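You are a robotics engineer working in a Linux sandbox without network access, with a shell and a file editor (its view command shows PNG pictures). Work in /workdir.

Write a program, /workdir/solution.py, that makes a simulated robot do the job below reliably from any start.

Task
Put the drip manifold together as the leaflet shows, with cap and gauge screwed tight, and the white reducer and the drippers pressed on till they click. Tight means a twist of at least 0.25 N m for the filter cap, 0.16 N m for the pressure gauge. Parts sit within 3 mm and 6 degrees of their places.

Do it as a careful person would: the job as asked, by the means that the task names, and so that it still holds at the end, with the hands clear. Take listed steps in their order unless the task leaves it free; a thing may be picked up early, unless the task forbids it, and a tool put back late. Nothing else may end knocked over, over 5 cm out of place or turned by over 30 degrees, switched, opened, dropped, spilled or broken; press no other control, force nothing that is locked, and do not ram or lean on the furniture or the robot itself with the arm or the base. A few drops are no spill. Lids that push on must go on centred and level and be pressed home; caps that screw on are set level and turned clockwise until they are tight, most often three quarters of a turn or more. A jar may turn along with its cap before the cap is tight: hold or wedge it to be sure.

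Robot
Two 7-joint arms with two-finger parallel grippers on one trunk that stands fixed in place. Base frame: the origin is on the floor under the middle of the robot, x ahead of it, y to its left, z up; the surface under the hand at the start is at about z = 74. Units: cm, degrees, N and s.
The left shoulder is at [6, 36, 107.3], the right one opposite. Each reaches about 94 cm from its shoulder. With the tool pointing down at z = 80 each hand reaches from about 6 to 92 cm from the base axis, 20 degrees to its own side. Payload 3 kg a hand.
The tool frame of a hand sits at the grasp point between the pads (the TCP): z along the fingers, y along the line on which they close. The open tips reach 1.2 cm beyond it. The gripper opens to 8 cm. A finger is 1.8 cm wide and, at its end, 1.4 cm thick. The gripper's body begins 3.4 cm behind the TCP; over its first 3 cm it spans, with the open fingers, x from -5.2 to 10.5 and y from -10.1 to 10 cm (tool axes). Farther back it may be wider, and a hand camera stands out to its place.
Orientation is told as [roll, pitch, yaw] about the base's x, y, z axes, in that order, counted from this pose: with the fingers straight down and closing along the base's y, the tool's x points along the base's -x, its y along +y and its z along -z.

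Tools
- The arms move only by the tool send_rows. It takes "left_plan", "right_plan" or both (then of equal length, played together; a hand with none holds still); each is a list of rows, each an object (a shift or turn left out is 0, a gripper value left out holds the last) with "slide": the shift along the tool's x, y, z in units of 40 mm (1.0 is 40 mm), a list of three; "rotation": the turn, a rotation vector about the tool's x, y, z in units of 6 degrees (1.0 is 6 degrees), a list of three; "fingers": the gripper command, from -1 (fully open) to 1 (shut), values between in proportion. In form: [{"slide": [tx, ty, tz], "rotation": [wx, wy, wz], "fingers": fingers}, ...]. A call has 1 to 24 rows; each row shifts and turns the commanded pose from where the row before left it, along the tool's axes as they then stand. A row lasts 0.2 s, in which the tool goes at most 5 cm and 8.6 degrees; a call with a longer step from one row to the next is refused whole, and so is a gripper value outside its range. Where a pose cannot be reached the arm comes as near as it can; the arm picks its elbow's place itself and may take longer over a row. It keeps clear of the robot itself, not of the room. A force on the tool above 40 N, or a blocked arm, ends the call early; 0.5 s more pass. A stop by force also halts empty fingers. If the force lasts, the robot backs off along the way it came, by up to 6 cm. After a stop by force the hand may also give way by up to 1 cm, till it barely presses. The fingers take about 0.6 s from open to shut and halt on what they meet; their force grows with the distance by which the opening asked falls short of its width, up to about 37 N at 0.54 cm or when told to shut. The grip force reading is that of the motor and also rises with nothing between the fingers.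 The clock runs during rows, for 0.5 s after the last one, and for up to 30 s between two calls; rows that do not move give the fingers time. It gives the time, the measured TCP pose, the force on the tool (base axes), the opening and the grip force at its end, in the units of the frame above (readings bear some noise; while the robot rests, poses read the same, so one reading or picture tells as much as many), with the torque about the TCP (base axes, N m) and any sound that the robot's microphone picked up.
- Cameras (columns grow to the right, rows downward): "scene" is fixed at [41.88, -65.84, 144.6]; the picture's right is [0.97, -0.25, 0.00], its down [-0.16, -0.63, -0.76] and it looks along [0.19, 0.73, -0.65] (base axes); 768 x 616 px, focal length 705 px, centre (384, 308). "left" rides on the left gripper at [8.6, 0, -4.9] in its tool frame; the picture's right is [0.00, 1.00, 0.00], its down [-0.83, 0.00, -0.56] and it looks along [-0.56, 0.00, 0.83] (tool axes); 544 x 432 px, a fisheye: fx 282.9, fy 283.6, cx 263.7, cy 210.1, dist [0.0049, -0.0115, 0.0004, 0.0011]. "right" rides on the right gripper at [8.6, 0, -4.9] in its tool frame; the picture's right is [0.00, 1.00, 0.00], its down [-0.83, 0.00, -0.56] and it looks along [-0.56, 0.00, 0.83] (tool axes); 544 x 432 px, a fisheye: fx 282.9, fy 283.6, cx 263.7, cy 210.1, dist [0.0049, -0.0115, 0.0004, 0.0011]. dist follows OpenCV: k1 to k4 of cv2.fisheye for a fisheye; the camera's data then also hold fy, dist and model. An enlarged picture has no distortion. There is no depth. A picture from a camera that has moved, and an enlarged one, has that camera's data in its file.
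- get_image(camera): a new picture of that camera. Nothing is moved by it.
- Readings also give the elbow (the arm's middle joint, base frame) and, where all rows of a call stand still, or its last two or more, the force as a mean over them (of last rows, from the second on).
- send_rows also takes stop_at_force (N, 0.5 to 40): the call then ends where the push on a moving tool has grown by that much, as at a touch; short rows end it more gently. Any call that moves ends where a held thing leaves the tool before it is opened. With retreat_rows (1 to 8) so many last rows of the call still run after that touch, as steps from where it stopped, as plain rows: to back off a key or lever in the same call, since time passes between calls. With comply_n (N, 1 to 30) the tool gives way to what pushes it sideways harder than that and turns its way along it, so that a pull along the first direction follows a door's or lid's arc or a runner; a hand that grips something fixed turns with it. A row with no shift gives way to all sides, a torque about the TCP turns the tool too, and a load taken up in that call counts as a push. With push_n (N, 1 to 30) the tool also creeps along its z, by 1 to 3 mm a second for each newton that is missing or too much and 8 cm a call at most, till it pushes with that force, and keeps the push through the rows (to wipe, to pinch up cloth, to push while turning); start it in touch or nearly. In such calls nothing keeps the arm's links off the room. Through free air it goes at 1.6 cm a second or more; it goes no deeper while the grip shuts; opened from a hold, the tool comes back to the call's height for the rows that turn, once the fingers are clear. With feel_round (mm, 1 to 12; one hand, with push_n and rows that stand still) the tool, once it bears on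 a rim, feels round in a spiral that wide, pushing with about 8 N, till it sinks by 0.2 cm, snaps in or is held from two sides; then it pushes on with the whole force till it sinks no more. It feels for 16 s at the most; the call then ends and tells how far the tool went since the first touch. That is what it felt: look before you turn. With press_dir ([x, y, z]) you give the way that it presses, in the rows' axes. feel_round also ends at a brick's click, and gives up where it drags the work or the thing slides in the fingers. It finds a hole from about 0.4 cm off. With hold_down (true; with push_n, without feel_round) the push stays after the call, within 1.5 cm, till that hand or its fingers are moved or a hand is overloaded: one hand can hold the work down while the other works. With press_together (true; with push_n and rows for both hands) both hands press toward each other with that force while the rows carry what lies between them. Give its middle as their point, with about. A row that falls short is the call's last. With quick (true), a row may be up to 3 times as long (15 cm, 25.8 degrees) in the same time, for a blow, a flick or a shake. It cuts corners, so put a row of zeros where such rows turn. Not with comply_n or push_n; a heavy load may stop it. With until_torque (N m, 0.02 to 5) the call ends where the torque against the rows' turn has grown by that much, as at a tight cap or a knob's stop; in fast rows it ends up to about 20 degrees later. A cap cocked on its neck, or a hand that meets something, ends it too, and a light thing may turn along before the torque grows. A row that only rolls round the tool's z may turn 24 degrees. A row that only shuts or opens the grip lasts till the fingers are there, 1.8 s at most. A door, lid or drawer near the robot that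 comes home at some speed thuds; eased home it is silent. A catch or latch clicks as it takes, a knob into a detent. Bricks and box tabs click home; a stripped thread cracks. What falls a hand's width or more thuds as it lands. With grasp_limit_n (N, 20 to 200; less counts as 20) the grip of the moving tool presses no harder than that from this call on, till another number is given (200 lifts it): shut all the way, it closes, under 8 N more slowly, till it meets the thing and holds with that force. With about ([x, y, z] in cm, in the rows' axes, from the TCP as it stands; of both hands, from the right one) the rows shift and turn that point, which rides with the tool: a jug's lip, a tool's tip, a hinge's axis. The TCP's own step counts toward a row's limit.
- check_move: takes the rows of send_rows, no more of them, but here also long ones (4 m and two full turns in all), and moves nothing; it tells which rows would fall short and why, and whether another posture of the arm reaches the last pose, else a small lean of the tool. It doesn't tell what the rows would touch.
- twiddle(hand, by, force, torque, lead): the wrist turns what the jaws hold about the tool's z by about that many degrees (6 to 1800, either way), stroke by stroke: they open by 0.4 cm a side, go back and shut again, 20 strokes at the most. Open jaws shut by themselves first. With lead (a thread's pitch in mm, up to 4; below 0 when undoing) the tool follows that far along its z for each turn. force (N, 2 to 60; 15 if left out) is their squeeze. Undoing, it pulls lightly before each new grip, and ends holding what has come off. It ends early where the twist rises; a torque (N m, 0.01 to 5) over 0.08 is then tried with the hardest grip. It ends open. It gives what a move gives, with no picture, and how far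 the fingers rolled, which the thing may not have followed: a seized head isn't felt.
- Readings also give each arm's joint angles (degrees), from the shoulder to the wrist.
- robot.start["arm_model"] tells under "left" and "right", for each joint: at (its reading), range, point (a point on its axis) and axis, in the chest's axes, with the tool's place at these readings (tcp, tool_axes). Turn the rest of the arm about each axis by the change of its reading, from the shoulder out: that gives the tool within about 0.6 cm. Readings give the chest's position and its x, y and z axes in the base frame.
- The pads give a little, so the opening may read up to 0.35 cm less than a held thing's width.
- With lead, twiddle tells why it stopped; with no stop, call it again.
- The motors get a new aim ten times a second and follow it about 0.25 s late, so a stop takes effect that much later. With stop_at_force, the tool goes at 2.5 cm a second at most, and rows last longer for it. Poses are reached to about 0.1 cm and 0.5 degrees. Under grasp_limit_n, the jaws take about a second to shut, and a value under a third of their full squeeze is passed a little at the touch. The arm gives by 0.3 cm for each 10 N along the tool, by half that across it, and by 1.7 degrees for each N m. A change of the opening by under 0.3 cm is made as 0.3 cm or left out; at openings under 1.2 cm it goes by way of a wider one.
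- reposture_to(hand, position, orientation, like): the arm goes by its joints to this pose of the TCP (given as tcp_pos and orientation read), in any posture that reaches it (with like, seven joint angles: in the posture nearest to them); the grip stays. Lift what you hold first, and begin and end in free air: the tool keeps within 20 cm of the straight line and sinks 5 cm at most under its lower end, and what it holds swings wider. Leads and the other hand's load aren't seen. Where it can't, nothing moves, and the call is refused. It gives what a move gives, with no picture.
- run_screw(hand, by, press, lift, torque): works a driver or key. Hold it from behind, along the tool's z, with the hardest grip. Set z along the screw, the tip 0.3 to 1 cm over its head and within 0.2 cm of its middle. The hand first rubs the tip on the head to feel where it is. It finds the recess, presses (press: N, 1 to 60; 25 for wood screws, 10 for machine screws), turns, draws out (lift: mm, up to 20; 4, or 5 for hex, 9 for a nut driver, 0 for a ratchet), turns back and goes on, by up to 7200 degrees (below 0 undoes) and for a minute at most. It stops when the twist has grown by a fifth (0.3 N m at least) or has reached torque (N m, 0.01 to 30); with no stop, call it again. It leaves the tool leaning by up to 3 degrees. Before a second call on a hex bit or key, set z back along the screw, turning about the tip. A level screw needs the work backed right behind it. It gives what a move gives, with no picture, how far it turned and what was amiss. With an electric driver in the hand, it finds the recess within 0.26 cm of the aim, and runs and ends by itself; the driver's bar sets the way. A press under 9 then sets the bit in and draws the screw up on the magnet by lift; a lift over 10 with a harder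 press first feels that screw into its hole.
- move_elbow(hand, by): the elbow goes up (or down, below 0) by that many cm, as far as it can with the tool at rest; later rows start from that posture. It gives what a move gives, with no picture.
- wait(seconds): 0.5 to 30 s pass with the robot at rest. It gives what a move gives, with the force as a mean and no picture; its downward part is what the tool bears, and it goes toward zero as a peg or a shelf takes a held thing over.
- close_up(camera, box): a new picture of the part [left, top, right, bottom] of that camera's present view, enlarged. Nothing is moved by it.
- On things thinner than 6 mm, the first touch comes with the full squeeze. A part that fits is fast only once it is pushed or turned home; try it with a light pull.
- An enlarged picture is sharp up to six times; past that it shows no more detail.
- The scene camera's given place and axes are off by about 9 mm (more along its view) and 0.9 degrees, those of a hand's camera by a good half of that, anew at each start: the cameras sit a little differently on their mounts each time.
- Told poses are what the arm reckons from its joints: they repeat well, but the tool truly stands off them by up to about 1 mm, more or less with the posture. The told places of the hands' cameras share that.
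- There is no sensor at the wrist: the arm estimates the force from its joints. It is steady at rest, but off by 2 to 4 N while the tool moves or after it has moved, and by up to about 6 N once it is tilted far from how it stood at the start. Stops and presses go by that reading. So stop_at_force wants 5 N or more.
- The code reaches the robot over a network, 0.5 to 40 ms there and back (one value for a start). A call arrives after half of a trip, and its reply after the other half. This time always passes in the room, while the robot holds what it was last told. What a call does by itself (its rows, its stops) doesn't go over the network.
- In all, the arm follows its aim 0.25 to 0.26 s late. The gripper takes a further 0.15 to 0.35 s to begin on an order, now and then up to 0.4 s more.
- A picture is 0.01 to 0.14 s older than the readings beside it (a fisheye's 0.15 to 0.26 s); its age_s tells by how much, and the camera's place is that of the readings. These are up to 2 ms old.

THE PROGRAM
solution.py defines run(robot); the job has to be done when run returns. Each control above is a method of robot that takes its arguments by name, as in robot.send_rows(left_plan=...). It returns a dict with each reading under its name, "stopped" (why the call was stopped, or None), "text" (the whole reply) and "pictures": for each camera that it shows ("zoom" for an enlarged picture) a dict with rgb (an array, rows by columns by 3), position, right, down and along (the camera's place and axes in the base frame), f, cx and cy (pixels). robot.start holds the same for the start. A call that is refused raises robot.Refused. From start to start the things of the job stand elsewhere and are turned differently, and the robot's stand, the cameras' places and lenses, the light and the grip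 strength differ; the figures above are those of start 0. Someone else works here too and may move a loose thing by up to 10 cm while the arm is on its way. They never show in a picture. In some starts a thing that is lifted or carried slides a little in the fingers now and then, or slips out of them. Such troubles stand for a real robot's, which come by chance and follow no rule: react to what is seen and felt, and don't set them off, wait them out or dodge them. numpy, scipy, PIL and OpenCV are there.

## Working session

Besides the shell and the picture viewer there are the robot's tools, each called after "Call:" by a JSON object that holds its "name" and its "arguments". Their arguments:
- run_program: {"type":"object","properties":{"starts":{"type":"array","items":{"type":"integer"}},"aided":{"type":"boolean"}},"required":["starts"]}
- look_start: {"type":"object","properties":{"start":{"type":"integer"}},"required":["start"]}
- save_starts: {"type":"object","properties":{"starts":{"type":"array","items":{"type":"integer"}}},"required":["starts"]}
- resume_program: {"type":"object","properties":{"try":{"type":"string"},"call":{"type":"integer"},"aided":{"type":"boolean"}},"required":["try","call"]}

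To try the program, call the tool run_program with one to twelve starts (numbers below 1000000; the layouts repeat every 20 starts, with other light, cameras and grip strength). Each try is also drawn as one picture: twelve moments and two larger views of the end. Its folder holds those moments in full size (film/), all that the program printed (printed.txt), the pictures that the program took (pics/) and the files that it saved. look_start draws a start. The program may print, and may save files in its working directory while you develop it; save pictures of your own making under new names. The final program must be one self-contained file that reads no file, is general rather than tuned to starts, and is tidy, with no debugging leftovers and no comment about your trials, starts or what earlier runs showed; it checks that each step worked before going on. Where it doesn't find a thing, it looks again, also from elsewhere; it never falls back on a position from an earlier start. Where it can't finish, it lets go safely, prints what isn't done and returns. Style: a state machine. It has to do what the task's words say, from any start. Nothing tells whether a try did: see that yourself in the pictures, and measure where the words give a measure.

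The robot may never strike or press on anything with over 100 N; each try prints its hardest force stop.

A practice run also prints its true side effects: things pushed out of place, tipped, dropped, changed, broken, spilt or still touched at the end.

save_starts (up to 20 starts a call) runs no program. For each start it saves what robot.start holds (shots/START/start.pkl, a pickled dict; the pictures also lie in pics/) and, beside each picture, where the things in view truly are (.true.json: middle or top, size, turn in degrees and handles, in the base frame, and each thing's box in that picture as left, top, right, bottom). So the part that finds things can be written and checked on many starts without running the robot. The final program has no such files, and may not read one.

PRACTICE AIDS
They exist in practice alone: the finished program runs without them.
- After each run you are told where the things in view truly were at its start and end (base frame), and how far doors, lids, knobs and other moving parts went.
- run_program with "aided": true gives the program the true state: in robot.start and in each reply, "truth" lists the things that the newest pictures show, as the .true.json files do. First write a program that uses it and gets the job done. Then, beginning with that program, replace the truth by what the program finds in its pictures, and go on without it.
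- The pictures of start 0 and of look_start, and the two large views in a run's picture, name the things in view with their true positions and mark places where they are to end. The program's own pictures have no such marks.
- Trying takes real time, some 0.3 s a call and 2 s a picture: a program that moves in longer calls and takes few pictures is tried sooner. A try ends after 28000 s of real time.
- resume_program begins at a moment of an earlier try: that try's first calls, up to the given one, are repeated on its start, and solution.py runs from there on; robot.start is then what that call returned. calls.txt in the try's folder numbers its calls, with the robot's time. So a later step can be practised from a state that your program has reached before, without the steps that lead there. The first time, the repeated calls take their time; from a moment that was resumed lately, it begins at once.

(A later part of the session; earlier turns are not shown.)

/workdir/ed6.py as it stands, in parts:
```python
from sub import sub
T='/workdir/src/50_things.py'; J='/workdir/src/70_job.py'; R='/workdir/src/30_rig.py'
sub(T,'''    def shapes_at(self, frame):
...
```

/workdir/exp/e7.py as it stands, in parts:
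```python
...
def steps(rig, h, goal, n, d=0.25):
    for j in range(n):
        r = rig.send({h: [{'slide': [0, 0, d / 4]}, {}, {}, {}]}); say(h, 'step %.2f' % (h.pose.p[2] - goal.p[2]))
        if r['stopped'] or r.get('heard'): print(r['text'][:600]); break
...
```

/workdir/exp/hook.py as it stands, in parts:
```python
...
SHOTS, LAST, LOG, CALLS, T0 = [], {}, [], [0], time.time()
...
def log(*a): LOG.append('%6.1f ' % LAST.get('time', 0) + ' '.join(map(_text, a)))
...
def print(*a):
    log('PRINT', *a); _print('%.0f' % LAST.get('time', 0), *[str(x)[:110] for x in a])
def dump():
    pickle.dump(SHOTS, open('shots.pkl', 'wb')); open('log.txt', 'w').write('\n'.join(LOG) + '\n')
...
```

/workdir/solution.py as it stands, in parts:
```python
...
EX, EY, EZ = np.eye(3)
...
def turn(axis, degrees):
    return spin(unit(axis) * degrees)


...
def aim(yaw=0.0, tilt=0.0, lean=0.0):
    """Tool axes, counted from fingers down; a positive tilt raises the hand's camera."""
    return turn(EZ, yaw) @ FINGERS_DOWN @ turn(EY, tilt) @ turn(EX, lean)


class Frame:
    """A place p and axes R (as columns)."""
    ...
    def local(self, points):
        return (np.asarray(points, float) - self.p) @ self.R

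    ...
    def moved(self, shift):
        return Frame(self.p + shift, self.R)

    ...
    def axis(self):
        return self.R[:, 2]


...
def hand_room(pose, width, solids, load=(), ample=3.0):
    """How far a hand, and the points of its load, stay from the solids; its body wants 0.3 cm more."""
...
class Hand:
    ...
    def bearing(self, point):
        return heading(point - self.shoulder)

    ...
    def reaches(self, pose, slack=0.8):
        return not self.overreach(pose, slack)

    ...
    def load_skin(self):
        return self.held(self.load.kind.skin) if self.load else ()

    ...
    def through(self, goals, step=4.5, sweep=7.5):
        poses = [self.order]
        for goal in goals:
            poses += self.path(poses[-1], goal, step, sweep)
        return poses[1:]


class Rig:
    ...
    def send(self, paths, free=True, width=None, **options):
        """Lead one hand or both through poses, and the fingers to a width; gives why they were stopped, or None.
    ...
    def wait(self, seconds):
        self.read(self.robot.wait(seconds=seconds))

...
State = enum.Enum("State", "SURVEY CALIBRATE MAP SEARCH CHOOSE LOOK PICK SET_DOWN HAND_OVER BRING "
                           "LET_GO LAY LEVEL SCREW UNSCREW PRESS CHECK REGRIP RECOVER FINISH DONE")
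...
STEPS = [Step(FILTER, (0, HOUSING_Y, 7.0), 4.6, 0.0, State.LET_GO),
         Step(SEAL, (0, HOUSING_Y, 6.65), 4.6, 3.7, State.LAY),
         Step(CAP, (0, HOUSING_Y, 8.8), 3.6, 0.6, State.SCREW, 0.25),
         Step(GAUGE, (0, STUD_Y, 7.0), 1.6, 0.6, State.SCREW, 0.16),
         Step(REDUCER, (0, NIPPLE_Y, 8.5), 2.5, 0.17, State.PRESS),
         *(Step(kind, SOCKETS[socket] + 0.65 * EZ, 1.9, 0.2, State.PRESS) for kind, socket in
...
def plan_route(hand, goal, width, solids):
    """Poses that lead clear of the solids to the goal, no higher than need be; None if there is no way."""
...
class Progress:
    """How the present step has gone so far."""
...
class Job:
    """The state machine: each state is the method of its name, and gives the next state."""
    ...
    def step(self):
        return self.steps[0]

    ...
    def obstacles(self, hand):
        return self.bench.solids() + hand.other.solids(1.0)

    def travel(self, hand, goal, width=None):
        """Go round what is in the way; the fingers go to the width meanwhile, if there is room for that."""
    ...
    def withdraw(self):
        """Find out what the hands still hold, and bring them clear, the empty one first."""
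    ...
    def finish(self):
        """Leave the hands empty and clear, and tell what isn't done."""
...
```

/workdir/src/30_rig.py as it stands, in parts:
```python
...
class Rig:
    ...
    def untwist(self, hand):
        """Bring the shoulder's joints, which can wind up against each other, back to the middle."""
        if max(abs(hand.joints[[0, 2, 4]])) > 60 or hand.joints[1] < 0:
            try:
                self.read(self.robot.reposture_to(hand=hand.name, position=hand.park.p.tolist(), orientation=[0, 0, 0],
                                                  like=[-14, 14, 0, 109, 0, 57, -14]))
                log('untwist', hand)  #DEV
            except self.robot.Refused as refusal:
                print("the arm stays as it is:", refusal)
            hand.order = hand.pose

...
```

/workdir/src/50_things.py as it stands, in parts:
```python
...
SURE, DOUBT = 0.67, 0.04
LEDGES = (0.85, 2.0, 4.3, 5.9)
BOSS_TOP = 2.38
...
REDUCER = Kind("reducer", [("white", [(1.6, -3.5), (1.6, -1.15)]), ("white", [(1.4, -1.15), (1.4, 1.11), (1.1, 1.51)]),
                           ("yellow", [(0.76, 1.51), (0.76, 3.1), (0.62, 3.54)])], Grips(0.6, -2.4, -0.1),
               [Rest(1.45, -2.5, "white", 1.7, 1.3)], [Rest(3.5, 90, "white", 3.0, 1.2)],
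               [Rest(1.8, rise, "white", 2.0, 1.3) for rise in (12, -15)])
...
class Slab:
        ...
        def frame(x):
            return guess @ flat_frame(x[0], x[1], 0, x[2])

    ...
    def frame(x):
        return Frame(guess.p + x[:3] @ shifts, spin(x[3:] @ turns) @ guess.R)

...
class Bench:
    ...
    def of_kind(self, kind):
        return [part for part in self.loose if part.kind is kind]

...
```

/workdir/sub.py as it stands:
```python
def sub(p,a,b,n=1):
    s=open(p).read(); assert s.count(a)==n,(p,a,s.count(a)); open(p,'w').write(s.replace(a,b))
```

View /workdir/v/a.png

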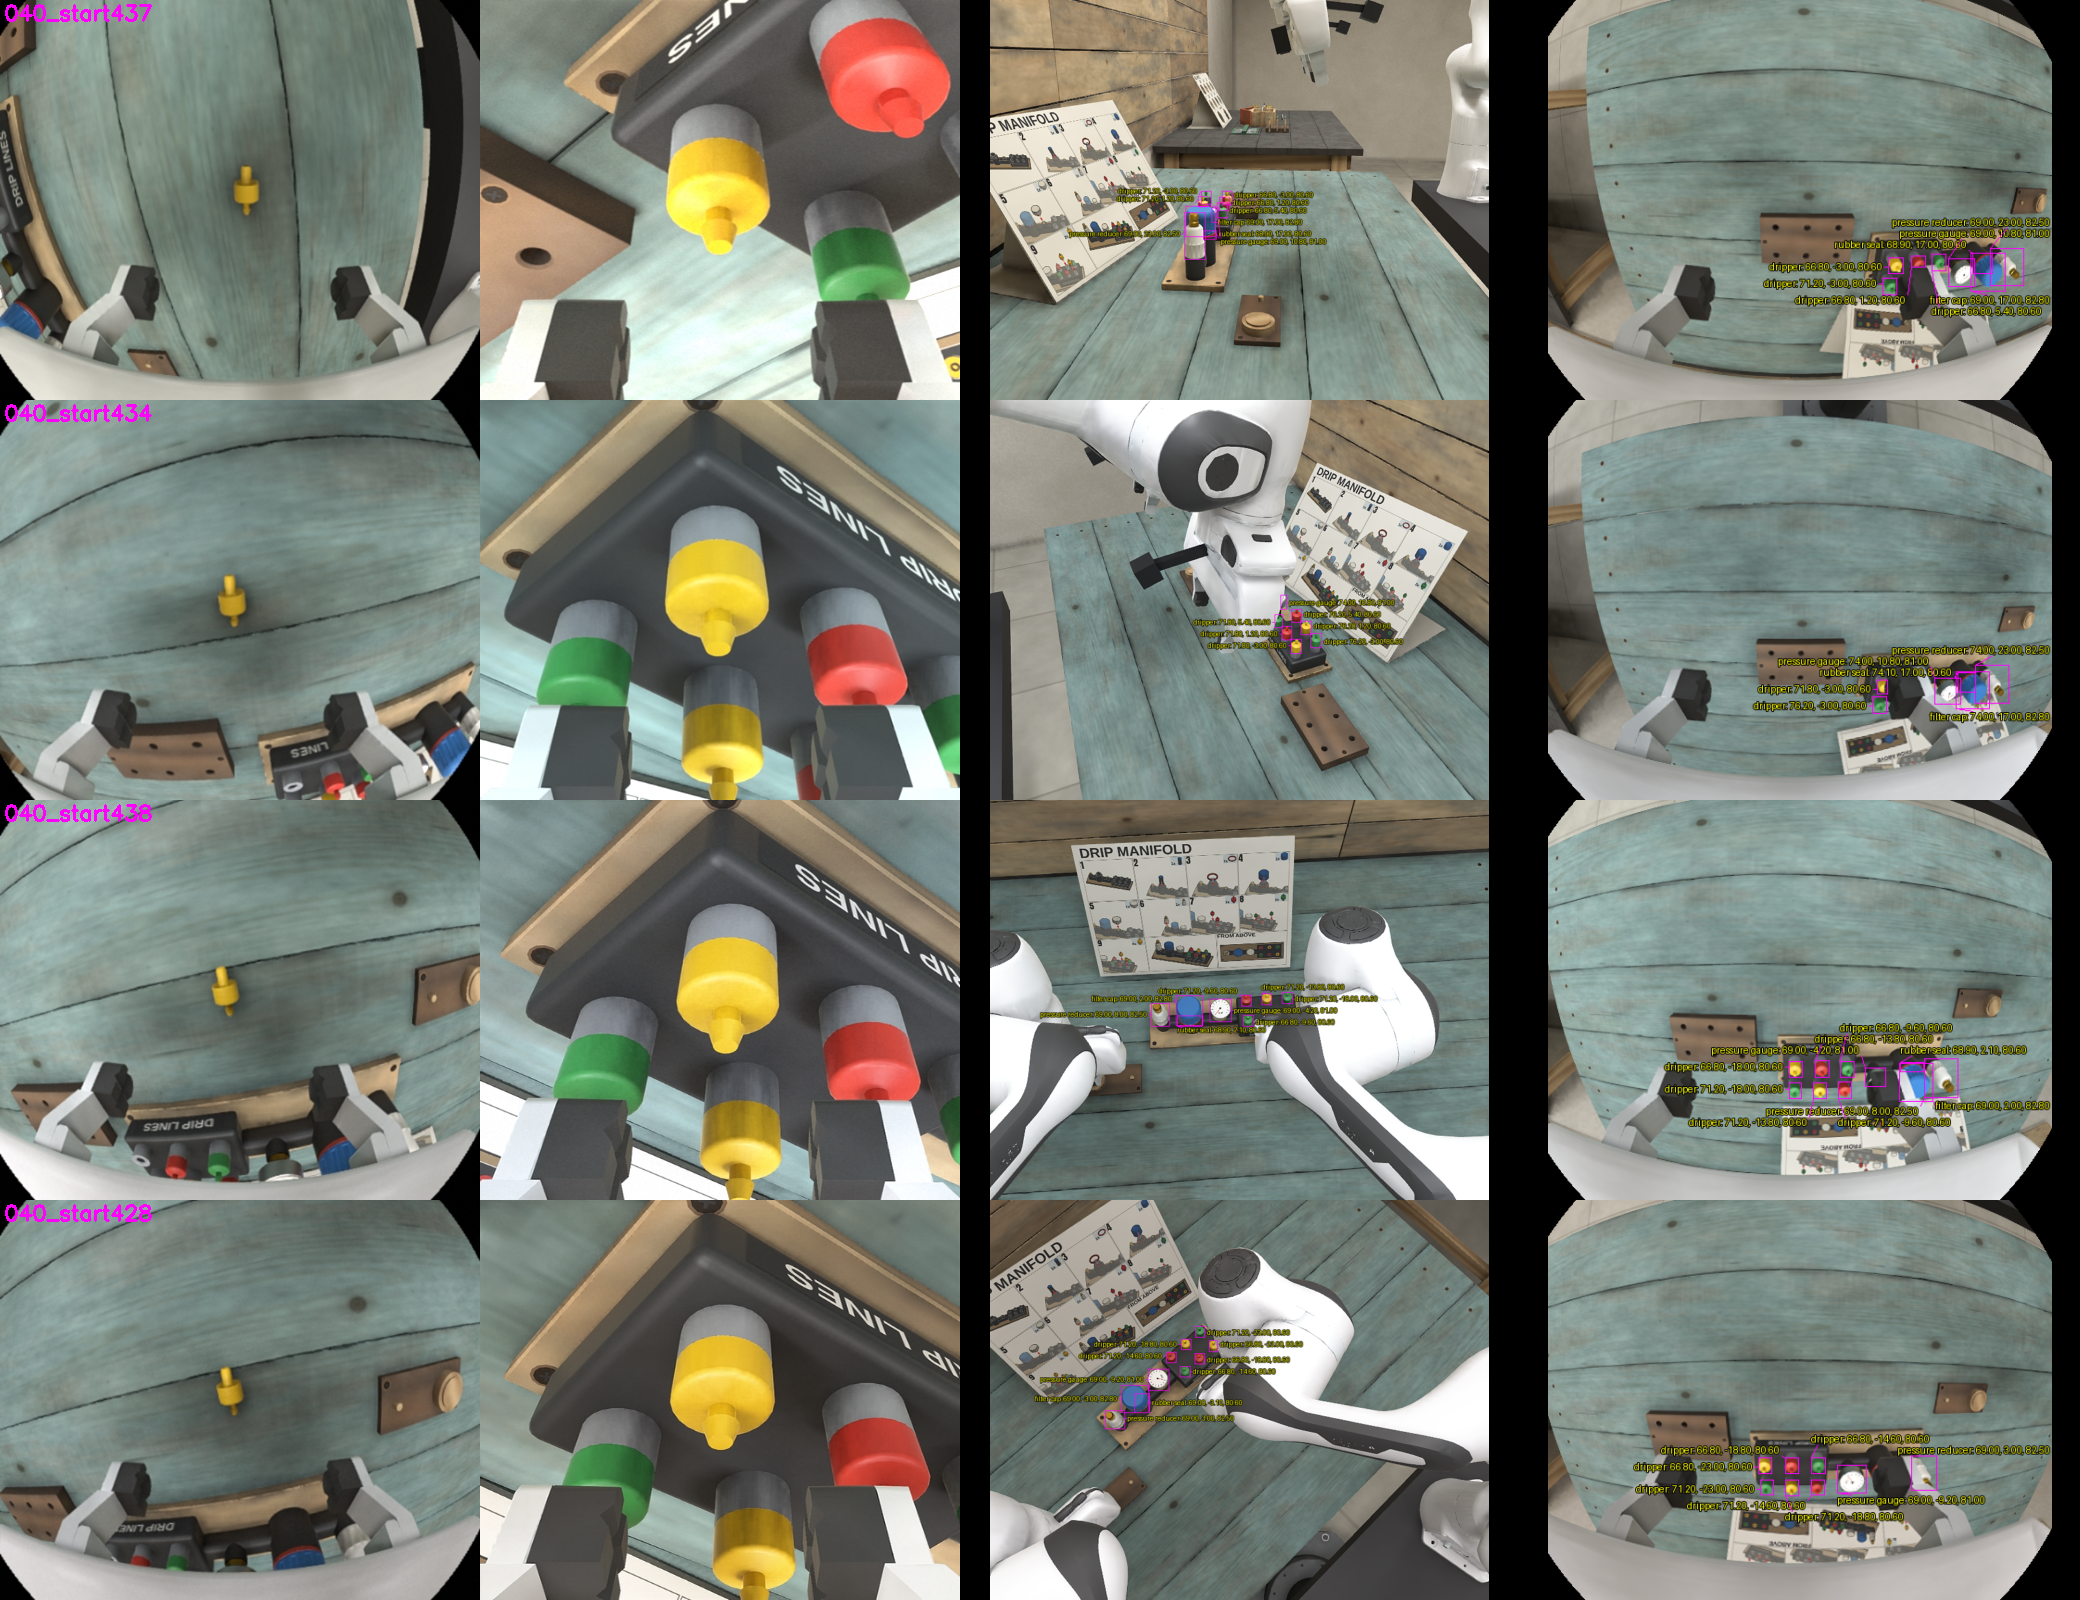

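```bash
cd /workdir; python3 - <<'EOF'
import cv2,glob,json,numpy as np
P=sorted(glob.glob('runs/040_start437/pics/*.png')); out=[]
T=np.array([71.2,5.4,80.6])
for p in P[-45:]:
    j=json.load(open(p[:-4]+'.json'))
    if j.get('model')=='fisheye': continue
    d=T-np.array(j['position']); z=d@j['along']; u=j['cx']+j['f']*(d@j['right'])/z; v=j['cy']+j['f']*(d@j['down'])/z
    im=cv2.imread(p)
    if z>0 and 0<u<im.shape[1] and 0<v<im.shape[0]:
        cv2.circle(im,(int(u),int(v)),8,(255,0,255),2); im=cv2.resize(im,(480,420)); cv2.putText(im,p.split('/')[-1],(4,20),0,0.7,(255,0,255),2); out.append(im)
print(len(out),P[-1]); out=out[:2]+out[-4:]
while len(out)%3: out.append(out[0]*0)
cv2.imwrite('v/a.png',np.vstack([np.hstack(out[i:i+3]) for i in range(0,len(out),3)]))
EOF
```

```text
9 runs/040_start437/pics/546_zoom.png
```

View /workdir/v/a.png

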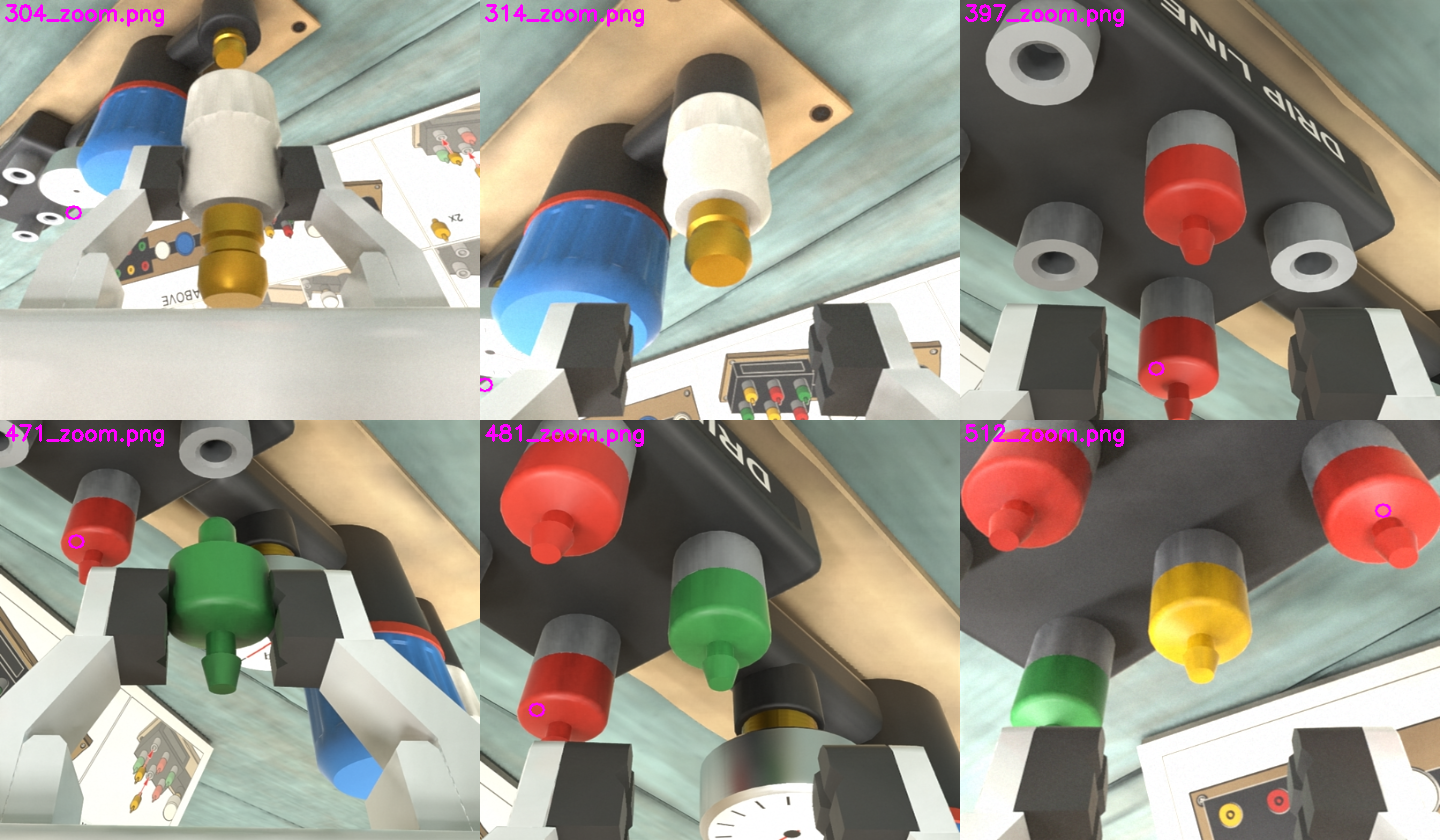

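Call:
{"name": "run_program", "arguments": {"starts": [440,441,442,443,447,450,455,459,465,475,467,463]}}

```text
start 440: the program ran to its end; ended at 1132 s after 574 calls; force stops 0; side effects: none; picture: runs/041_start440/film.png
truly, at the start (base frame, cm): mesh filter middle [77.0, 27.6, 77.0], turned -164.0 degrees; rubber seal middle [63.0, 37.2, 76.2], turned -90.0 degrees; filter cap middle [65.3, 5.8, 75.9], turned -45.0 degrees; pressure gauge middle [59.9, 18.5, 75.6], turned -138.0 degrees; pressure reducer middle [50.8, 41.8, 75.5], turned -111.0 degrees; dripper middle [72.3, -31.8, 75.0], turned -36.0 degrees; dripper middle [56.6, -9.3, 75.0], turned 48.0 degrees; dripper middle [76.0, -17.9, 75.0], turned 52.0 degrees; dripper middle [76.6, -22.6, 75.0], turned -125.0 degrees; dripper middle [68.1, -8.1, 75.0], turned -122.0 degrees; dripper middle [63.7, -10.8, 75.0], turned -42.0 degrees
truly, at the end (base frame, cm): rubber seal middle [74.0, 17.1, 80.6], turned -130.0 degrees; filter cap middle [74.0, 17.0, 82.8], turned -156.0 degrees; pressure gauge middle [74.0, 10.8, 81.0], turned 177.0 degrees; pressure reducer middle [74.0, 23.0, 82.5], turned 152.0 degrees; dripper middle [76.2, 5.4, 80.6], turned -53.0 degrees; dripper middle [71.8, 1.2, 80.6], turned 57.0 degrees; dripper middle [71.8, 5.4, 80.6], turned -88.0 degrees; dripper middle [76.2, -3.0, 80.6], turned -152.0 degrees; dripper middle [71.8, -3.0, 80.6], turned -101.0 degrees; dripper middle [76.2, 1.2, 80.6], turned -30.0 degrees
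the cap resists with 0.33 N m
the gauge resists with 0.26 N m
trouble in HAND_OVER: the reducer slipped out of the fingers
The manifold is put together.

start 441: the program ran to its end; ended at 861 s after 427 calls; force stops 0; side effects: none; picture: runs/041_start441/film.png
truly, at the start (base frame, cm): mesh filter middle [78.6, 23.2, 77.0], turned 140.0 degrees; rubber seal middle [58.0, 37.2, 76.2], turned -90.0 degrees; filter cap middle [67.4, 40.5, 75.9], turned 146.0 degrees; pressure gauge middle [50.0, -1.5, 75.6], turned 36.0 degrees; pressure reducer middle [55.8, 18.5, 75.5], turned -153.0 degrees; dripper middle [75.5, 11.8, 75.1], turned 11.0 degrees; dripper middle [62.0, 20.3, 75.0], turned -106.0 degrees; dripper middle [78.0, -13.5, 75.0], turned -38.0 degrees; dripper middle [71.0, -22.9, 75.0], turned -114.0 degrees; dripper middle [58.8, -0.5, 75.0], turned -115.0 degrees; dripper middle [78.4, -33.3, 75.0], turned 162.0 degrees
truly, at the end (base frame, cm): rubber seal middle [68.9, 17.0, 80.6], turned -120.0 degrees; filter cap middle [69.0, 17.0, 82.8], turned -148.0 degrees; pressure gauge middle [69.0, 10.8, 81.0], turned -1.0 degrees; pressure reducer middle [69.0, 23.0, 82.5], turned -137.0 degrees; dripper middle [69.2, 17.0, 85.8], turned -19.0 degrees; dripper middle [71.2, 5.4, 80.6], turned 82.0 degrees; dripper middle [78.0, -13.5, 75.0], turned -38.0 degrees; dripper middle [71.0, -22.9, 75.0], turned -114.0 degrees; dripper middle [58.8, -0.5, 75.0], turned -115.0 degrees; dripper middle [78.4, -33.3, 75.0], turned 162.0 degrees
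the cap resists with 0.44 N m
the gauge resists with 0.32 N m
trouble in SET_DOWN: the red dripper slipped out of the fingers
trouble in RECOVER: the red dripper slipped out of the fingers
trouble in SEARCH: the red dripper is not to be found
trouble in SEARCH: the red dripper is not to be found
trouble in SEARCH: the red dripper is not to be found
Not fitted: red dripper, green dripper, green dripper, yellow dripper, yellow dripper

start 442: the program ran to its end; ended at 1008 s after 534 calls; force stops 0; side effects: none; picture: runs/041_start442/film.png
truly, at the start (base frame, cm): mesh filter middle [75.0, 27.0, 77.0], turned 78.0 degrees; rubber seal middle [58.0, 17.2, 76.2], turned -90.0 degrees; filter cap middle [69.8, 14.0, 75.9], turned 72.0 degrees; pressure gauge middle [69.2, 28.9, 75.6], turned 11.0 degrees; pressure reducer middle [48.2, 5.6, 75.5], turned -138.0 degrees; dripper middle [54.6, -20.2, 75.0], turned 48.0 degrees; dripper middle [63.2, -27.8, 75.0], turned -30.0 degrees; dripper middle [72.0, -32.7, 75.0], turned -151.0 degrees; dripper middle [60.1, -4.2, 75.0], turned -83.0 degrees; dripper middle [50.7, -40.5, 75.0], turned -179.0 degrees; dripper middle [52.4, -33.4, 75.0], turned 145.0 degrees; leaflet middle [89.4, -13.1, 87.3], turned -91.0 degrees
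truly, at the end (base frame, cm): rubber seal middle [69.0, -3.0, 80.6], turned -130.0 degrees; filter cap middle [69.0, -3.0, 82.8], turned 96.0 degrees; pressure gauge middle [69.0, -9.2, 81.0], turned -29.0 degrees; pressure reducer middle [69.0, 3.0, 82.5], turned -143.0 degrees; dripper middle [71.2, -14.6, 80.6], turned 66.0 degrees; dripper middle [66.8, -18.8, 80.6], turned -2.0 degrees; dripper middle [66.8, -14.6, 80.6], turned 88.0 degrees; dripper middle [71.2, -23.0, 80.6], turned 16.0 degrees; dripper middle [71.2, -18.8, 80.6], turned 61.0 degrees; dripper middle [66.8, -23.0, 80.6], turned -6.0 degrees
the cap resists with 0.42 N m
the gauge resists with 0.30 N m
The manifold is put together.

start 443: the program ran to its end; ended at 987 s after 534 calls; force stops 0; side effects: none; picture: runs/041_start443/film.png
truly, at the start (base frame, cm): mesh filter middle [71.5, 26.6, 77.0], turned 91.0 degrees; rubber seal middle [63.0, 22.2, 76.2], turned -90.0 degrees; filter cap middle [51.6, 8.6, 75.9], turned 155.0 degrees; pressure gauge middle [55.8, 26.9, 75.6], turned -53.0 degrees; pressure reducer middle [83.6, 21.2, 75.5], turned -21.0 degrees; dripper middle [55.9, -4.4, 75.0], turned 6.0 degrees; dripper middle [68.3, -21.9, 75.0], turned 78.0 degrees; dripper middle [81.5, -31.0, 75.0], turned 52.0 degrees; dripper middle [64.2, -24.7, 75.0], turned -83.0 degrees; dripper middle [90.8, -39.6, 75.0], turned -94.0 degrees; dripper middle [59.2, -35.6, 75.0], turned 115.0 degrees
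truly, at the end (base frame, cm): rubber seal middle [74.0, 2.0, 80.6], turned -122.0 degrees; filter cap middle [74.0, 2.0, 82.8], turned -147.0 degrees; pressure gauge middle [74.0, -4.2, 81.0], turned -99.0 degrees; pressure reducer middle [74.0, 8.0, 82.5], turned -31.0 degrees; dripper middle [76.2, -9.6, 80.6], turned 66.0 degrees; dripper middle [71.8, -13.8, 80.6], turned 135.0 degrees; dripper middle [76.2, -18.0, 80.6], turned 40.0 degrees; dripper middle [71.8, -9.6, 80.6], turned 28.0 degrees; dripper middle [71.8, -18.0, 80.6], turned 79.0 degrees; dripper middle [76.2, -13.8, 80.6], turned 52.0 degrees
the cap resists with 0.36 N m
the gauge resists with 0.35 N m
The manifold is put together.

start 447: the program ran to its end; ended at 1146 s after 597 calls; force stops 0; side effects: none; picture: runs/041_start447/film.png
truly, at the start (base frame, cm): mesh filter middle [54.3, 2.7, 77.0], turned -126.0 degrees; rubber seal middle [58.0, 22.2, 76.2], turned -90.0 degrees; filter cap middle [86.4, 20.2, 75.9], turned 73.0 degrees; pressure gauge middle [68.3, 16.9, 75.6], turned -2.0 degrees; pressure reducer middle [41.7, 25.1, 75.5], turned -91.0 degrees; dripper middle [76.4, -4.9, 75.0], turned 86.0 degrees; dripper middle [45.5, -9.6, 75.0], turned -22.0 degrees; dripper middle [71.7, -38.6, 75.0], turned -22.0 degrees; dripper middle [58.2, -35.1, 75.0], turned -33.0 degrees; dripper middle [74.8, -24.3, 75.0], turned -90.0 degrees; dripper middle [67.9, -23.0, 75.0], turned 45.0 degrees
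truly, at the end (base frame, cm): rubber seal middle [68.9, 2.0, 80.6], turned -136.0 degrees; filter cap middle [69.0, 2.0, 82.8], turned -137.0 degrees; pressure gauge middle [69.0, -4.2, 81.0], turned -84.0 degrees; pressure reducer middle [69.0, 8.0, 82.5], turned -40.0 degrees; dripper middle [71.2, -9.6, 80.6], turned 31.0 degrees; dripper middle [66.8, -13.8, 80.6], turned 35.0 degrees; dripper middle [71.2, -18.0, 80.6], turned -45.0 degrees; dripper middle [66.8, -9.6, 80.6], turned 50.0 degrees; dripper middle [71.2, -13.8, 80.6], turned -106.0 degrees; dripper middle [66.8, -18.0, 80.6], turned 78.0 degrees
the cap resists with 0.40 N m
the gauge resists with 0.27 N m
The manifold is put together.

start 450: the program ran to its end; ended at 1002 s after 532 calls; force stops 0; side effects: none; picture: runs/041_start450/film.png
truly, at the start (base frame, cm): mesh filter middle [58.3, 2.4, 77.0], turned 87.0 degrees; rubber seal middle [58.0, 37.2, 76.2], turned -90.0 degrees; filter cap middle [45.6, 33.7, 75.9], turned -139.0 degrees; pressure gauge middle [57.7, 21.1, 75.6], turned -39.0 degrees; pressure reducer middle [74.2, 40.6, 75.5], turned -111.0 degrees; dripper middle [49.8, 11.6, 75.0], turned 142.0 degrees; dripper middle [55.2, 10.5, 75.0], turned -5.0 degrees; dripper middle [76.2, 0.0, 75.0], turned 90.0 degrees; dripper middle [67.6, -27.3, 75.0], turned -117.0 degrees; dripper middle [73.4, -10.4, 75.0], turned 139.0 degrees; dripper middle [56.0, -29.4, 75.0], turned -155.0 degrees; leaflet middle [89.7, 13.2, 87.3], turned -87.0 degrees
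truly, at the end (base frame, cm): rubber seal middle [69.0, 17.1, 80.6], turned -147.0 degrees; filter cap middle [69.0, 17.0, 82.8], turned -72.0 degrees; pressure gauge middle [69.0, 10.8, 81.0], turned -86.0 degrees; pressure reducer middle [69.0, 23.0, 82.5], turned -147.0 degrees; dripper middle [71.2, 5.4, 80.6], turned -40.0 degrees; dripper middle [66.8, 1.2, 80.6], turned -56.0 degrees; dripper middle [66.8, 5.4, 80.6], turned 17.0 degrees; dripper middle [71.2, -3.0, 80.6], turned -46.0 degrees; dripper middle [66.8, -3.0, 80.6], turned -59.0 degrees; dripper middle [71.2, 1.2, 80.6], turned -24.0 degrees
the cap resists with 0.42 N m
the gauge resists with 0.31 N m
The manifold is put together.

start 455: the program ran to its end; ended at 1153 s after 586 calls; force stops 0; side effects: none; picture: runs/041_start455/film.png
truly, at the start (base frame, cm): mesh filter middle [81.3, 28.2, 77.0], turned 34.0 degrees; rubber seal middle [68.0, 22.2, 76.2], turned -90.0 degrees; filter cap middle [82.6, 17.2, 75.9], turned 15.0 degrees; pressure gauge middle [63.0, -1.8, 75.6], turned -130.0 degrees; pressure reducer middle [76.9, 37.7, 75.5], turned 140.0 degrees; dripper middle [77.6, -41.6, 75.0], turned -127.0 degrees; dripper middle [62.1, -8.7, 75.0], turned -12.0 degrees; dripper middle [93.6, -42.3, 75.0], turned 112.0 degrees; dripper middle [66.4, -19.4, 75.0], turned 57.0 degrees; dripper middle [68.9, -36.1, 75.0], turned -27.0 degrees; dripper middle [54.4, -37.4, 75.0], turned -153.0 degrees; leaflet middle [96.6, -15.4, 87.3], turned -103.0 degrees
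truly, at the end (base frame, cm): rubber seal middle [79.0, 2.0, 80.6], turned -51.0 degrees; filter cap middle [79.0, 2.0, 82.8], turned 41.0 degrees; pressure gauge middle [79.0, -4.2, 81.0], turned 8.0 degrees; pressure reducer middle [79.0, 8.0, 82.5], turned -64.0 degrees; dripper middle [76.8, -13.8, 80.6], turned 21.0 degrees; dripper middle [81.2, -9.6, 80.6], turned 74.0 degrees; dripper middle [76.8, -9.6, 80.6], turned 59.0 degrees; dripper middle [81.2, -18.0, 80.6], turned 40.0 degrees; dripper middle [76.8, -18.0, 80.6], turned 97.0 degrees; dripper middle [81.2, -13.8, 80.6], turned 53.0 degrees
the cap resists with 0.66 N m
the gauge resists with 0.27 N m
trouble in PICK: the yellow dripper slipped out of the fingers
The manifold is put together.

start 459: the program ran to its end; ended at 1076 s after 550 calls; force stops 1, the hardest at 40 N; side effects: none; picture: runs/041_start459/film.png
truly, at the start (base frame, cm): mesh filter middle [75.4, 5.3, 77.0], turned -72.0 degrees; rubber seal middle [58.0, 17.2, 76.2], turned -90.0 degrees; filter cap middle [40.2, 13.5, 75.9], turned -104.0 degrees; pressure gauge middle [56.2, -14.5, 75.6], turned 30.0 degrees; pressure reducer middle [51.5, -7.7, 75.5], turned -102.0 degrees; dripper middle [61.9, -12.8, 75.0], turned 176.0 degrees; dripper middle [43.3, -22.5, 75.0], turned 32.0 degrees; dripper middle [46.2, -38.4, 75.0], turned -116.0 degrees; dripper middle [77.2, -12.6, 75.0], turned -134.0 degrees; dripper middle [52.5, -37.9, 75.0], turned 80.0 degrees; dripper middle [52.6, -21.8, 75.0], turned 3.0 degrees
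truly, at the end (base frame, cm): rubber seal middle [68.9, -3.0, 80.6], turned -136.0 degrees; filter cap middle [69.0, -3.0, 82.8], turned -53.0 degrees; pressure gauge middle [69.0, -9.2, 81.0], turned 123.0 degrees; pressure reducer middle [69.0, 3.0, 82.5], turned -43.0 degrees; dripper middle [66.8, -18.8, 80.6], turned 83.0 degrees; dripper middle [71.2, -14.6, 80.6], turned 60.0 degrees; dripper middle [71.2, -23.0, 80.6], turned 14.0 degrees; dripper middle [66.8, -14.6, 80.6], turned 160.0 degrees; dripper middle [66.8, -23.0, 80.6], turned 49.0 degrees; dripper middle [71.2, -18.8, 80.6], turned 64.0 degrees
the cap resists with 0.34 N m
the gauge resists with 0.32 N m
trouble in PICK: the fingers missed the green dripper
The manifold is put together.

start 465: the program ran to its end; ended at 1286 s after 660 calls; force stops 1, the hardest at 40 N; side effects: none; picture: runs/041_start465/film.png
truly, at the start (base frame, cm): mesh filter middle [81.5, 36.7, 77.0], turned 148.0 degrees; rubber seal middle [68.0, 27.2, 76.2], turned -90.0 degrees; filter cap middle [57.2, 13.1, 75.9], turned -104.0 degrees; pressure gauge middle [70.2, -8.1, 75.6], turned -85.0 degrees; pressure reducer middle [81.8, 18.6, 75.5], turned -113.0 degrees; dripper middle [65.2, -2.4, 75.0], turned -10.0 degrees; dripper middle [51.9, -16.4, 75.0], turned -7.0 degrees; dripper middle [86.4, -12.3, 75.0], turned -175.0 degrees; dripper middle [60.1, 1.6, 75.0], turned 79.0 degrees; dripper middle [64.3, -21.5, 75.0], turned -124.0 degrees; dripper middle [82.3, -20.1, 75.0], turned 44.0 degrees
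truly, at the end (base frame, cm): rubber seal middle [79.0, 7.1, 80.6], turned -45.0 degrees; filter cap middle [79.0, 7.0, 82.8], turned -43.0 degrees; pressure gauge middle [79.0, 0.8, 81.0], turned 7.0 degrees; pressure reducer middle [79.0, 13.0, 82.5], turned -108.0 degrees; dripper middle [81.2, -4.6, 80.6], turned 58.0 degrees; dripper middle [76.8, -8.8, 80.6], turned -35.0 degrees; dripper middle [76.8, -4.6, 80.6], turned 137.0 degrees; dripper middle [81.2, -13.0, 80.6], turned 31.0 degrees; dripper middle [81.2, -8.8, 80.6], turned 31.0 degrees; dripper middle [76.8, -13.0, 80.6], turned 54.0 degrees
the cap resists with 0.34 N m
the gauge resists with 0.34 N m
trouble in PICK: the reducer slipped out of the fingers
trouble in BRING: the red dripper slipped out of the fingers
The manifold is put together.

start 475: the program ran to its end; ended at 1219 s after 623 calls; force stops 0; side effects: none; picture: runs/041_start475/film.png
truly, at the start (base frame, cm): mesh filter middle [81.3, 28.2, 77.0], turned 34.0 degrees; rubber seal middle [68.0, 22.2, 76.2], turned -90.0 degrees; filter cap middle [82.6, 17.2, 75.9], turned 15.0 degrees; pressure gauge middle [63.0, -1.8, 75.6], turned -130.0 degrees; pressure reducer middle [76.9, 37.7, 75.5], turned 140.0 degrees; dripper middle [77.6, -41.7, 75.0], turned -127.0 degrees; dripper middle [62.1, -8.8, 75.0], turned -12.0 degrees; dripper middle [93.6, -42.4, 75.0], turned 112.0 degrees; dripper middle [66.4, -19.4, 75.0], turned 57.0 degrees; dripper middle [68.8, -36.2, 75.0], turned -27.0 degrees; dripper middle [54.4, -37.4, 75.0], turned -153.0 degrees; leaflet middle [96.6, -15.4, 87.3], turned -103.0 degrees
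truly, at the end (base frame, cm): rubber seal middle [79.0, 2.0, 80.6], turned -49.0 degrees; filter cap middle [79.0, 2.0, 82.8], turned 28.0 degrees; pressure gauge middle [79.0, -4.2, 81.0], turned 8.0 degrees; pressure reducer middle [79.0, 8.0, 82.5], turned -136.0 degrees; dripper middle [76.8, -13.8, 80.6], turned 21.0 degrees; dripper middle [81.2, -9.6, 80.6], turned 64.0 degrees; dripper middle [76.8, -9.6, 80.6], turned -42.0 degrees; dripper middle [81.2, -18.0, 80.6], turned 37.0 degrees; dripper middle [76.8, -18.0, 80.6], turned 53.0 degrees; dripper middle [81.2, -13.8, 80.6], turned 56.0 degrees
the cap resists with 0.64 N m
the gauge resists with 0.31 N m
The manifold is put together.

start 467: the program ran to its end; ended at 1024 s after 528 calls; force stops 1, the hardest at 40 N; side effects: none; picture: runs/041_start467/film.png
truly, at the start (base frame, cm): mesh filter middle [54.3, 2.7, 77.0], turned -126.0 degrees; rubber seal middle [58.0, 22.2, 76.2], turned -90.0 degrees; filter cap middle [86.3, 20.2, 75.9], turned 73.0 degrees; pressure gauge middle [68.3, 16.9, 75.6], turned -2.0 degrees; pressure reducer middle [41.7, 25.1, 75.5], turned -91.0 degrees; dripper middle [76.4, -4.9, 75.0], turned 86.0 degrees; dripper middle [45.5, -9.5, 75.0], turned -22.0 degrees; dripper middle [71.8, -38.6, 75.0], turned -22.0 degrees; dripper middle [58.2, -35.1, 75.0], turned -33.0 degrees; dripper middle [74.8, -24.3, 75.0], turned -90.0 degrees; dripper middle [68.0, -23.0, 75.0], turned 45.0 degrees
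truly, at the end (base frame, cm): rubber seal middle [69.0, 2.0, 80.6], turned -129.0 degrees; filter cap middle [69.0, 2.0, 82.8], turned 132.0 degrees; pressure gauge middle [69.0, -4.2, 81.0], turned -84.0 degrees; pressure reducer middle [69.0, 8.0, 82.5], turned -39.0 degrees; dripper middle [66.8, -13.8, 80.6], turned 49.0 degrees; dripper middle [71.2, -9.6, 80.6], turned 66.0 degrees; dripper middle [71.2, -18.0, 80.6], turned -45.0 degrees; dripper middle [66.8, -9.6, 80.6], turned -74.0 degrees; dripper middle [71.2, -13.8, 80.6], turned -106.0 degrees; dripper middle [66.8, -18.0, 80.6], turned 36.0 degrees
the cap resists with 0.69 N m
the gauge resists with 0.27 N m
The manifold is put together.

start 463: the program ran to its end; ended at 1004 s after 542 calls; force stops 0; side effects: none; picture: runs/041_start463/film.png
truly, at the start (base frame, cm): mesh filter middle [71.5, 26.6, 77.0], turned 91.0 degrees; rubber seal middle [63.0, 22.2, 76.2], turned -90.0 degrees; filter cap middle [51.6, 8.6, 75.9], turned 155.0 degrees; pressure gauge middle [55.8, 26.9, 75.6], turned -53.0 degrees; pressure reducer middle [83.6, 21.2, 75.5], turned -21.0 degrees; dripper middle [55.9, -4.4, 75.0], turned 6.0 degrees; dripper middle [68.3, -21.9, 75.0], turned 78.0 degrees; dripper middle [81.5, -31.0, 75.0], turned 52.0 degrees; dripper middle [64.2, -24.7, 75.0], turned -83.0 degrees; dripper middle [90.8, -39.6, 75.0], turned -94.0 degrees; dripper middle [59.2, -35.6, 75.0], turned 115.0 degrees
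truly, at the end (base frame, cm): rubber seal middle [73.9, 2.0, 80.6], turned -131.0 degrees; filter cap middle [74.0, 2.0, 82.8], turned -147.0 degrees; pressure gauge middle [74.0, -4.2, 81.0], turned -99.0 degrees; pressure reducer middle [74.0, 8.0, 82.5], turned -42.0 degrees; dripper middle [76.2, -9.6, 80.6], turned 65.0 degrees; dripper middle [71.8, -13.8, 80.6], turned 144.0 degrees; dripper middle [76.2, -18.0, 80.6], turned 17.0 degrees; dripper middle [71.8, -9.6, 80.6], turned 45.0 degrees; dripper middle [71.8, -18.0, 80.6], turned 30.0 degrees; dripper middle [76.2, -13.8, 80.6], turned 52.0 degrees
the cap resists with 0.49 N m
the gauge resists with 0.33 N m
The manifold is put together.
```

```bash
cd /workdir; cp solution.py final_041.py; cp -r src src_041
python3 - <<'EOF'
from sub import sub
sub('/workdir/src/50_things.py','LEDGES = (0.85, 2.0, 4.3, 5.9)','LEDGES = (0.85, 2.0, 4.3, 5.9, 8.58, 10.74)')
EOF
python3 -c "
import json
print(json.load(open('/workdir/shots/1/pics/000_scene.true.json'))['things'][5])"
cat > exp/q8.py <<'EOF'
def drive(job,state,done,limit=12):
    while state is not State.DONE and not done(state):
        try:
            log('==',state.name,job.step.kind.name if job.steps else '')
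            state=getattr(job,state.name.lower())()
        except job.troubles as trouble:
            log("PRINT trouble in %s: %s"%(state.name,trouble)); job.progress.setbacks+=1; state=State.RECOVER
        if job.progress.setbacks>limit: return None
    return state
class Spy:
    def __init__(s,robot): s.robot=robot; s.seen=[]
    def __getattr__(s,name):
        a=getattr(s.robot,name)
        if name not in ('get_image',): return a
        def call(**k):
            r=a(**k); t=r.get('truth') or []
            s.seen+=[x for x in (t.get('things',[]) if isinstance(t,dict) else t)]; return r
        return call
def experiment(robot):
    robot = Spy(robot); job = Job(robot)
    rig, bench = job.rig, job.bench
    seed = int(robot.start['pictures']['scene']['rgb'].sum()) % 100000; rng = np.random.default_rng(seed)
    job.steps = STEPS[2:] + STEPS[:2]; job.early_grasp = lambda part: None
    def holding(state): return state in (State.SET_DOWN, State.HAND_OVER, State.BRING) and job.hand.load and job.hand.load.kind is job.step.kind
    def truths():
        T = {(t['name'], tuple(t['centre'])): t for t in robot.seen if 'dripper' in t['name'] or 'reducer' in t['name']}
        known = [p.frame.p for p in bench.fitted + [p for p in bench.loose if p.kind is not job.step.kind]]
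        return [(bench.manifold.local(t['centre']), t) for t in T.values() if min(np.linalg.norm(np.array(t['centre']) - p) for p in known) > 0.8]
    def drop():
        hand = job.hand; kind = hand.load.kind; solids = job.obstacles(hand)
        for _ in range(2000):
            spot = bench.manifold((rng.uniform(-5, 5), rng.uniform(-7, 23) if rng.random() < 0.6 else rng.uniform(-6, 6), 0))
            axes = aim(hand.bearing(spot) - 45 * hand.side + rng.uniform(-100, 100), rng.uniform(-25, 25))
            way = turn(EZ, rng.uniform(0, 360)) @ EX * rng.choice([0.01, 2.0, 4.0])
            poses = None
            for z in np.arange(8, 22.0):
                pose = Frame(spot + z * EZ, axes); ends = [pose.moved(-way), pose, pose.moved(way)]
                if all(hand_room(e, 6.0, solids, hand.load_skin()) > 2.0 for e in ends): poses = ends; break
            if poses and all(hand.reaches(e, 2) for e in poses) and plan_route(hand, poses[0], hand.width, solids): break
        try: job.travel(hand, poses[0])
        except Trouble as t: log('PRINT on the way', t)
        hand.load = None
        rig.send({hand: hand.through([poses[2]], 2.0) + [poses[2]] * 3}, width=hand.width + 2); rig.wait(1.5)
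        bench.fallen.add(kind); bench.astray = True; job.progress = Progress(); robot.seen.clear()
        t0 = LAST['time']; n0 = len(SHOTS)
        state = drive(job, State.RECOVER, lambda s: s is State.CHOOSE, 5)
        T = truths(); found = [(round(float(p.support), 2), bench.manifold.local(p.frame.p), round(float(p.frame.axis[2]), 2)) for p in bench.of_kind(kind)]
        pickle.dump((kind.name, n0, len(SHOTS), [t for _, t in T], [(p.kind.name, p.frame.p, p.frame.R) for p in bench.fitted], [(p.kind.name, p.frame.p, p.frame.R) for p in bench.loose],
                     [(k.name, f.p, f.R) for k, f in bench.slabs.items()], (bench.manifold.p, bench.manifold.R)), open('drop%03d.pkl' % n0, 'wb'))
        state = state and drive(job, state, holding, 3.9)
        print('DROP', n0, kind.name[:3], 'OK' if state else 'LOST', '%.0fs sb%.1f' % (LAST['time'] - t0, job.progress.setbacks), 'true', [p for p, _ in T], 'found', found)
        if not state:
            try: job.withdraw()
            except job.troubles: pass
        return state, T
    state = drive(job, State.SURVEY, lambda s: job.step.kind is REDUCER and holding(s))
    for _ in range(3 if seed % 3 == 0 else 0):
        if state: state, T = drop()
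    if not state:
        job.steps.pop(0); bench.needed[REDUCER] = 0; job.progress = Progress(); state = State.CHOOSE
        bench.fitted += bench.of_kind(REDUCER); bench.loose = [p for p in bench.loose if p.kind is not REDUCER]
    left = 2 + (5, 3, 5, 3)[seed % 4]
    state = drive(job, state, lambda s: len(job.steps) <= left)
    while state and LAST['time'] < 1500 and len(job.steps) > 2:
        kind = job.step.kind
        state = drive(job, State.CHOOSE, holding)
        twins = bench.of_kind(kind); bench.fitted += twins; bench.loose = [p for p in bench.loose if p not in twins]
        while state and LAST['time'] < 1500: state, T = drop()
        if not state:
            bench.fitted += bench.of_kind(kind); bench.loose = [p for p in bench.loose if p.kind is not kind]; bench.needed[kind] = 0
            job.steps = [s for s in job.steps if s.kind is not kind]; job.progress = Progress(); state = State.CHOOSE
    job.finish()
def run(robot):
    try: experiment(robot)
    except Exception: print(traceback.format_exc()[-100:]); log(traceback.format_exc())
EOF
sed -i 's/str(x)\[:110\]/str(x)[:160]/' exp/hook.py; python3 build.py exp/q8.py; python3 -c "
import runpy; runpy.run_path('/workdir/solution.py')"
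```

```text
{'name': 'dripper', 'centre': [75.5, 11.8, 75.1], 'size': [2.0, 2.0, 3.9], 'yaw': 11.0, 'tilt': 76, 'foot_top_z': [73.7, 76.6], 'box': [320, 279, 336, 301]}
2170 lines
```

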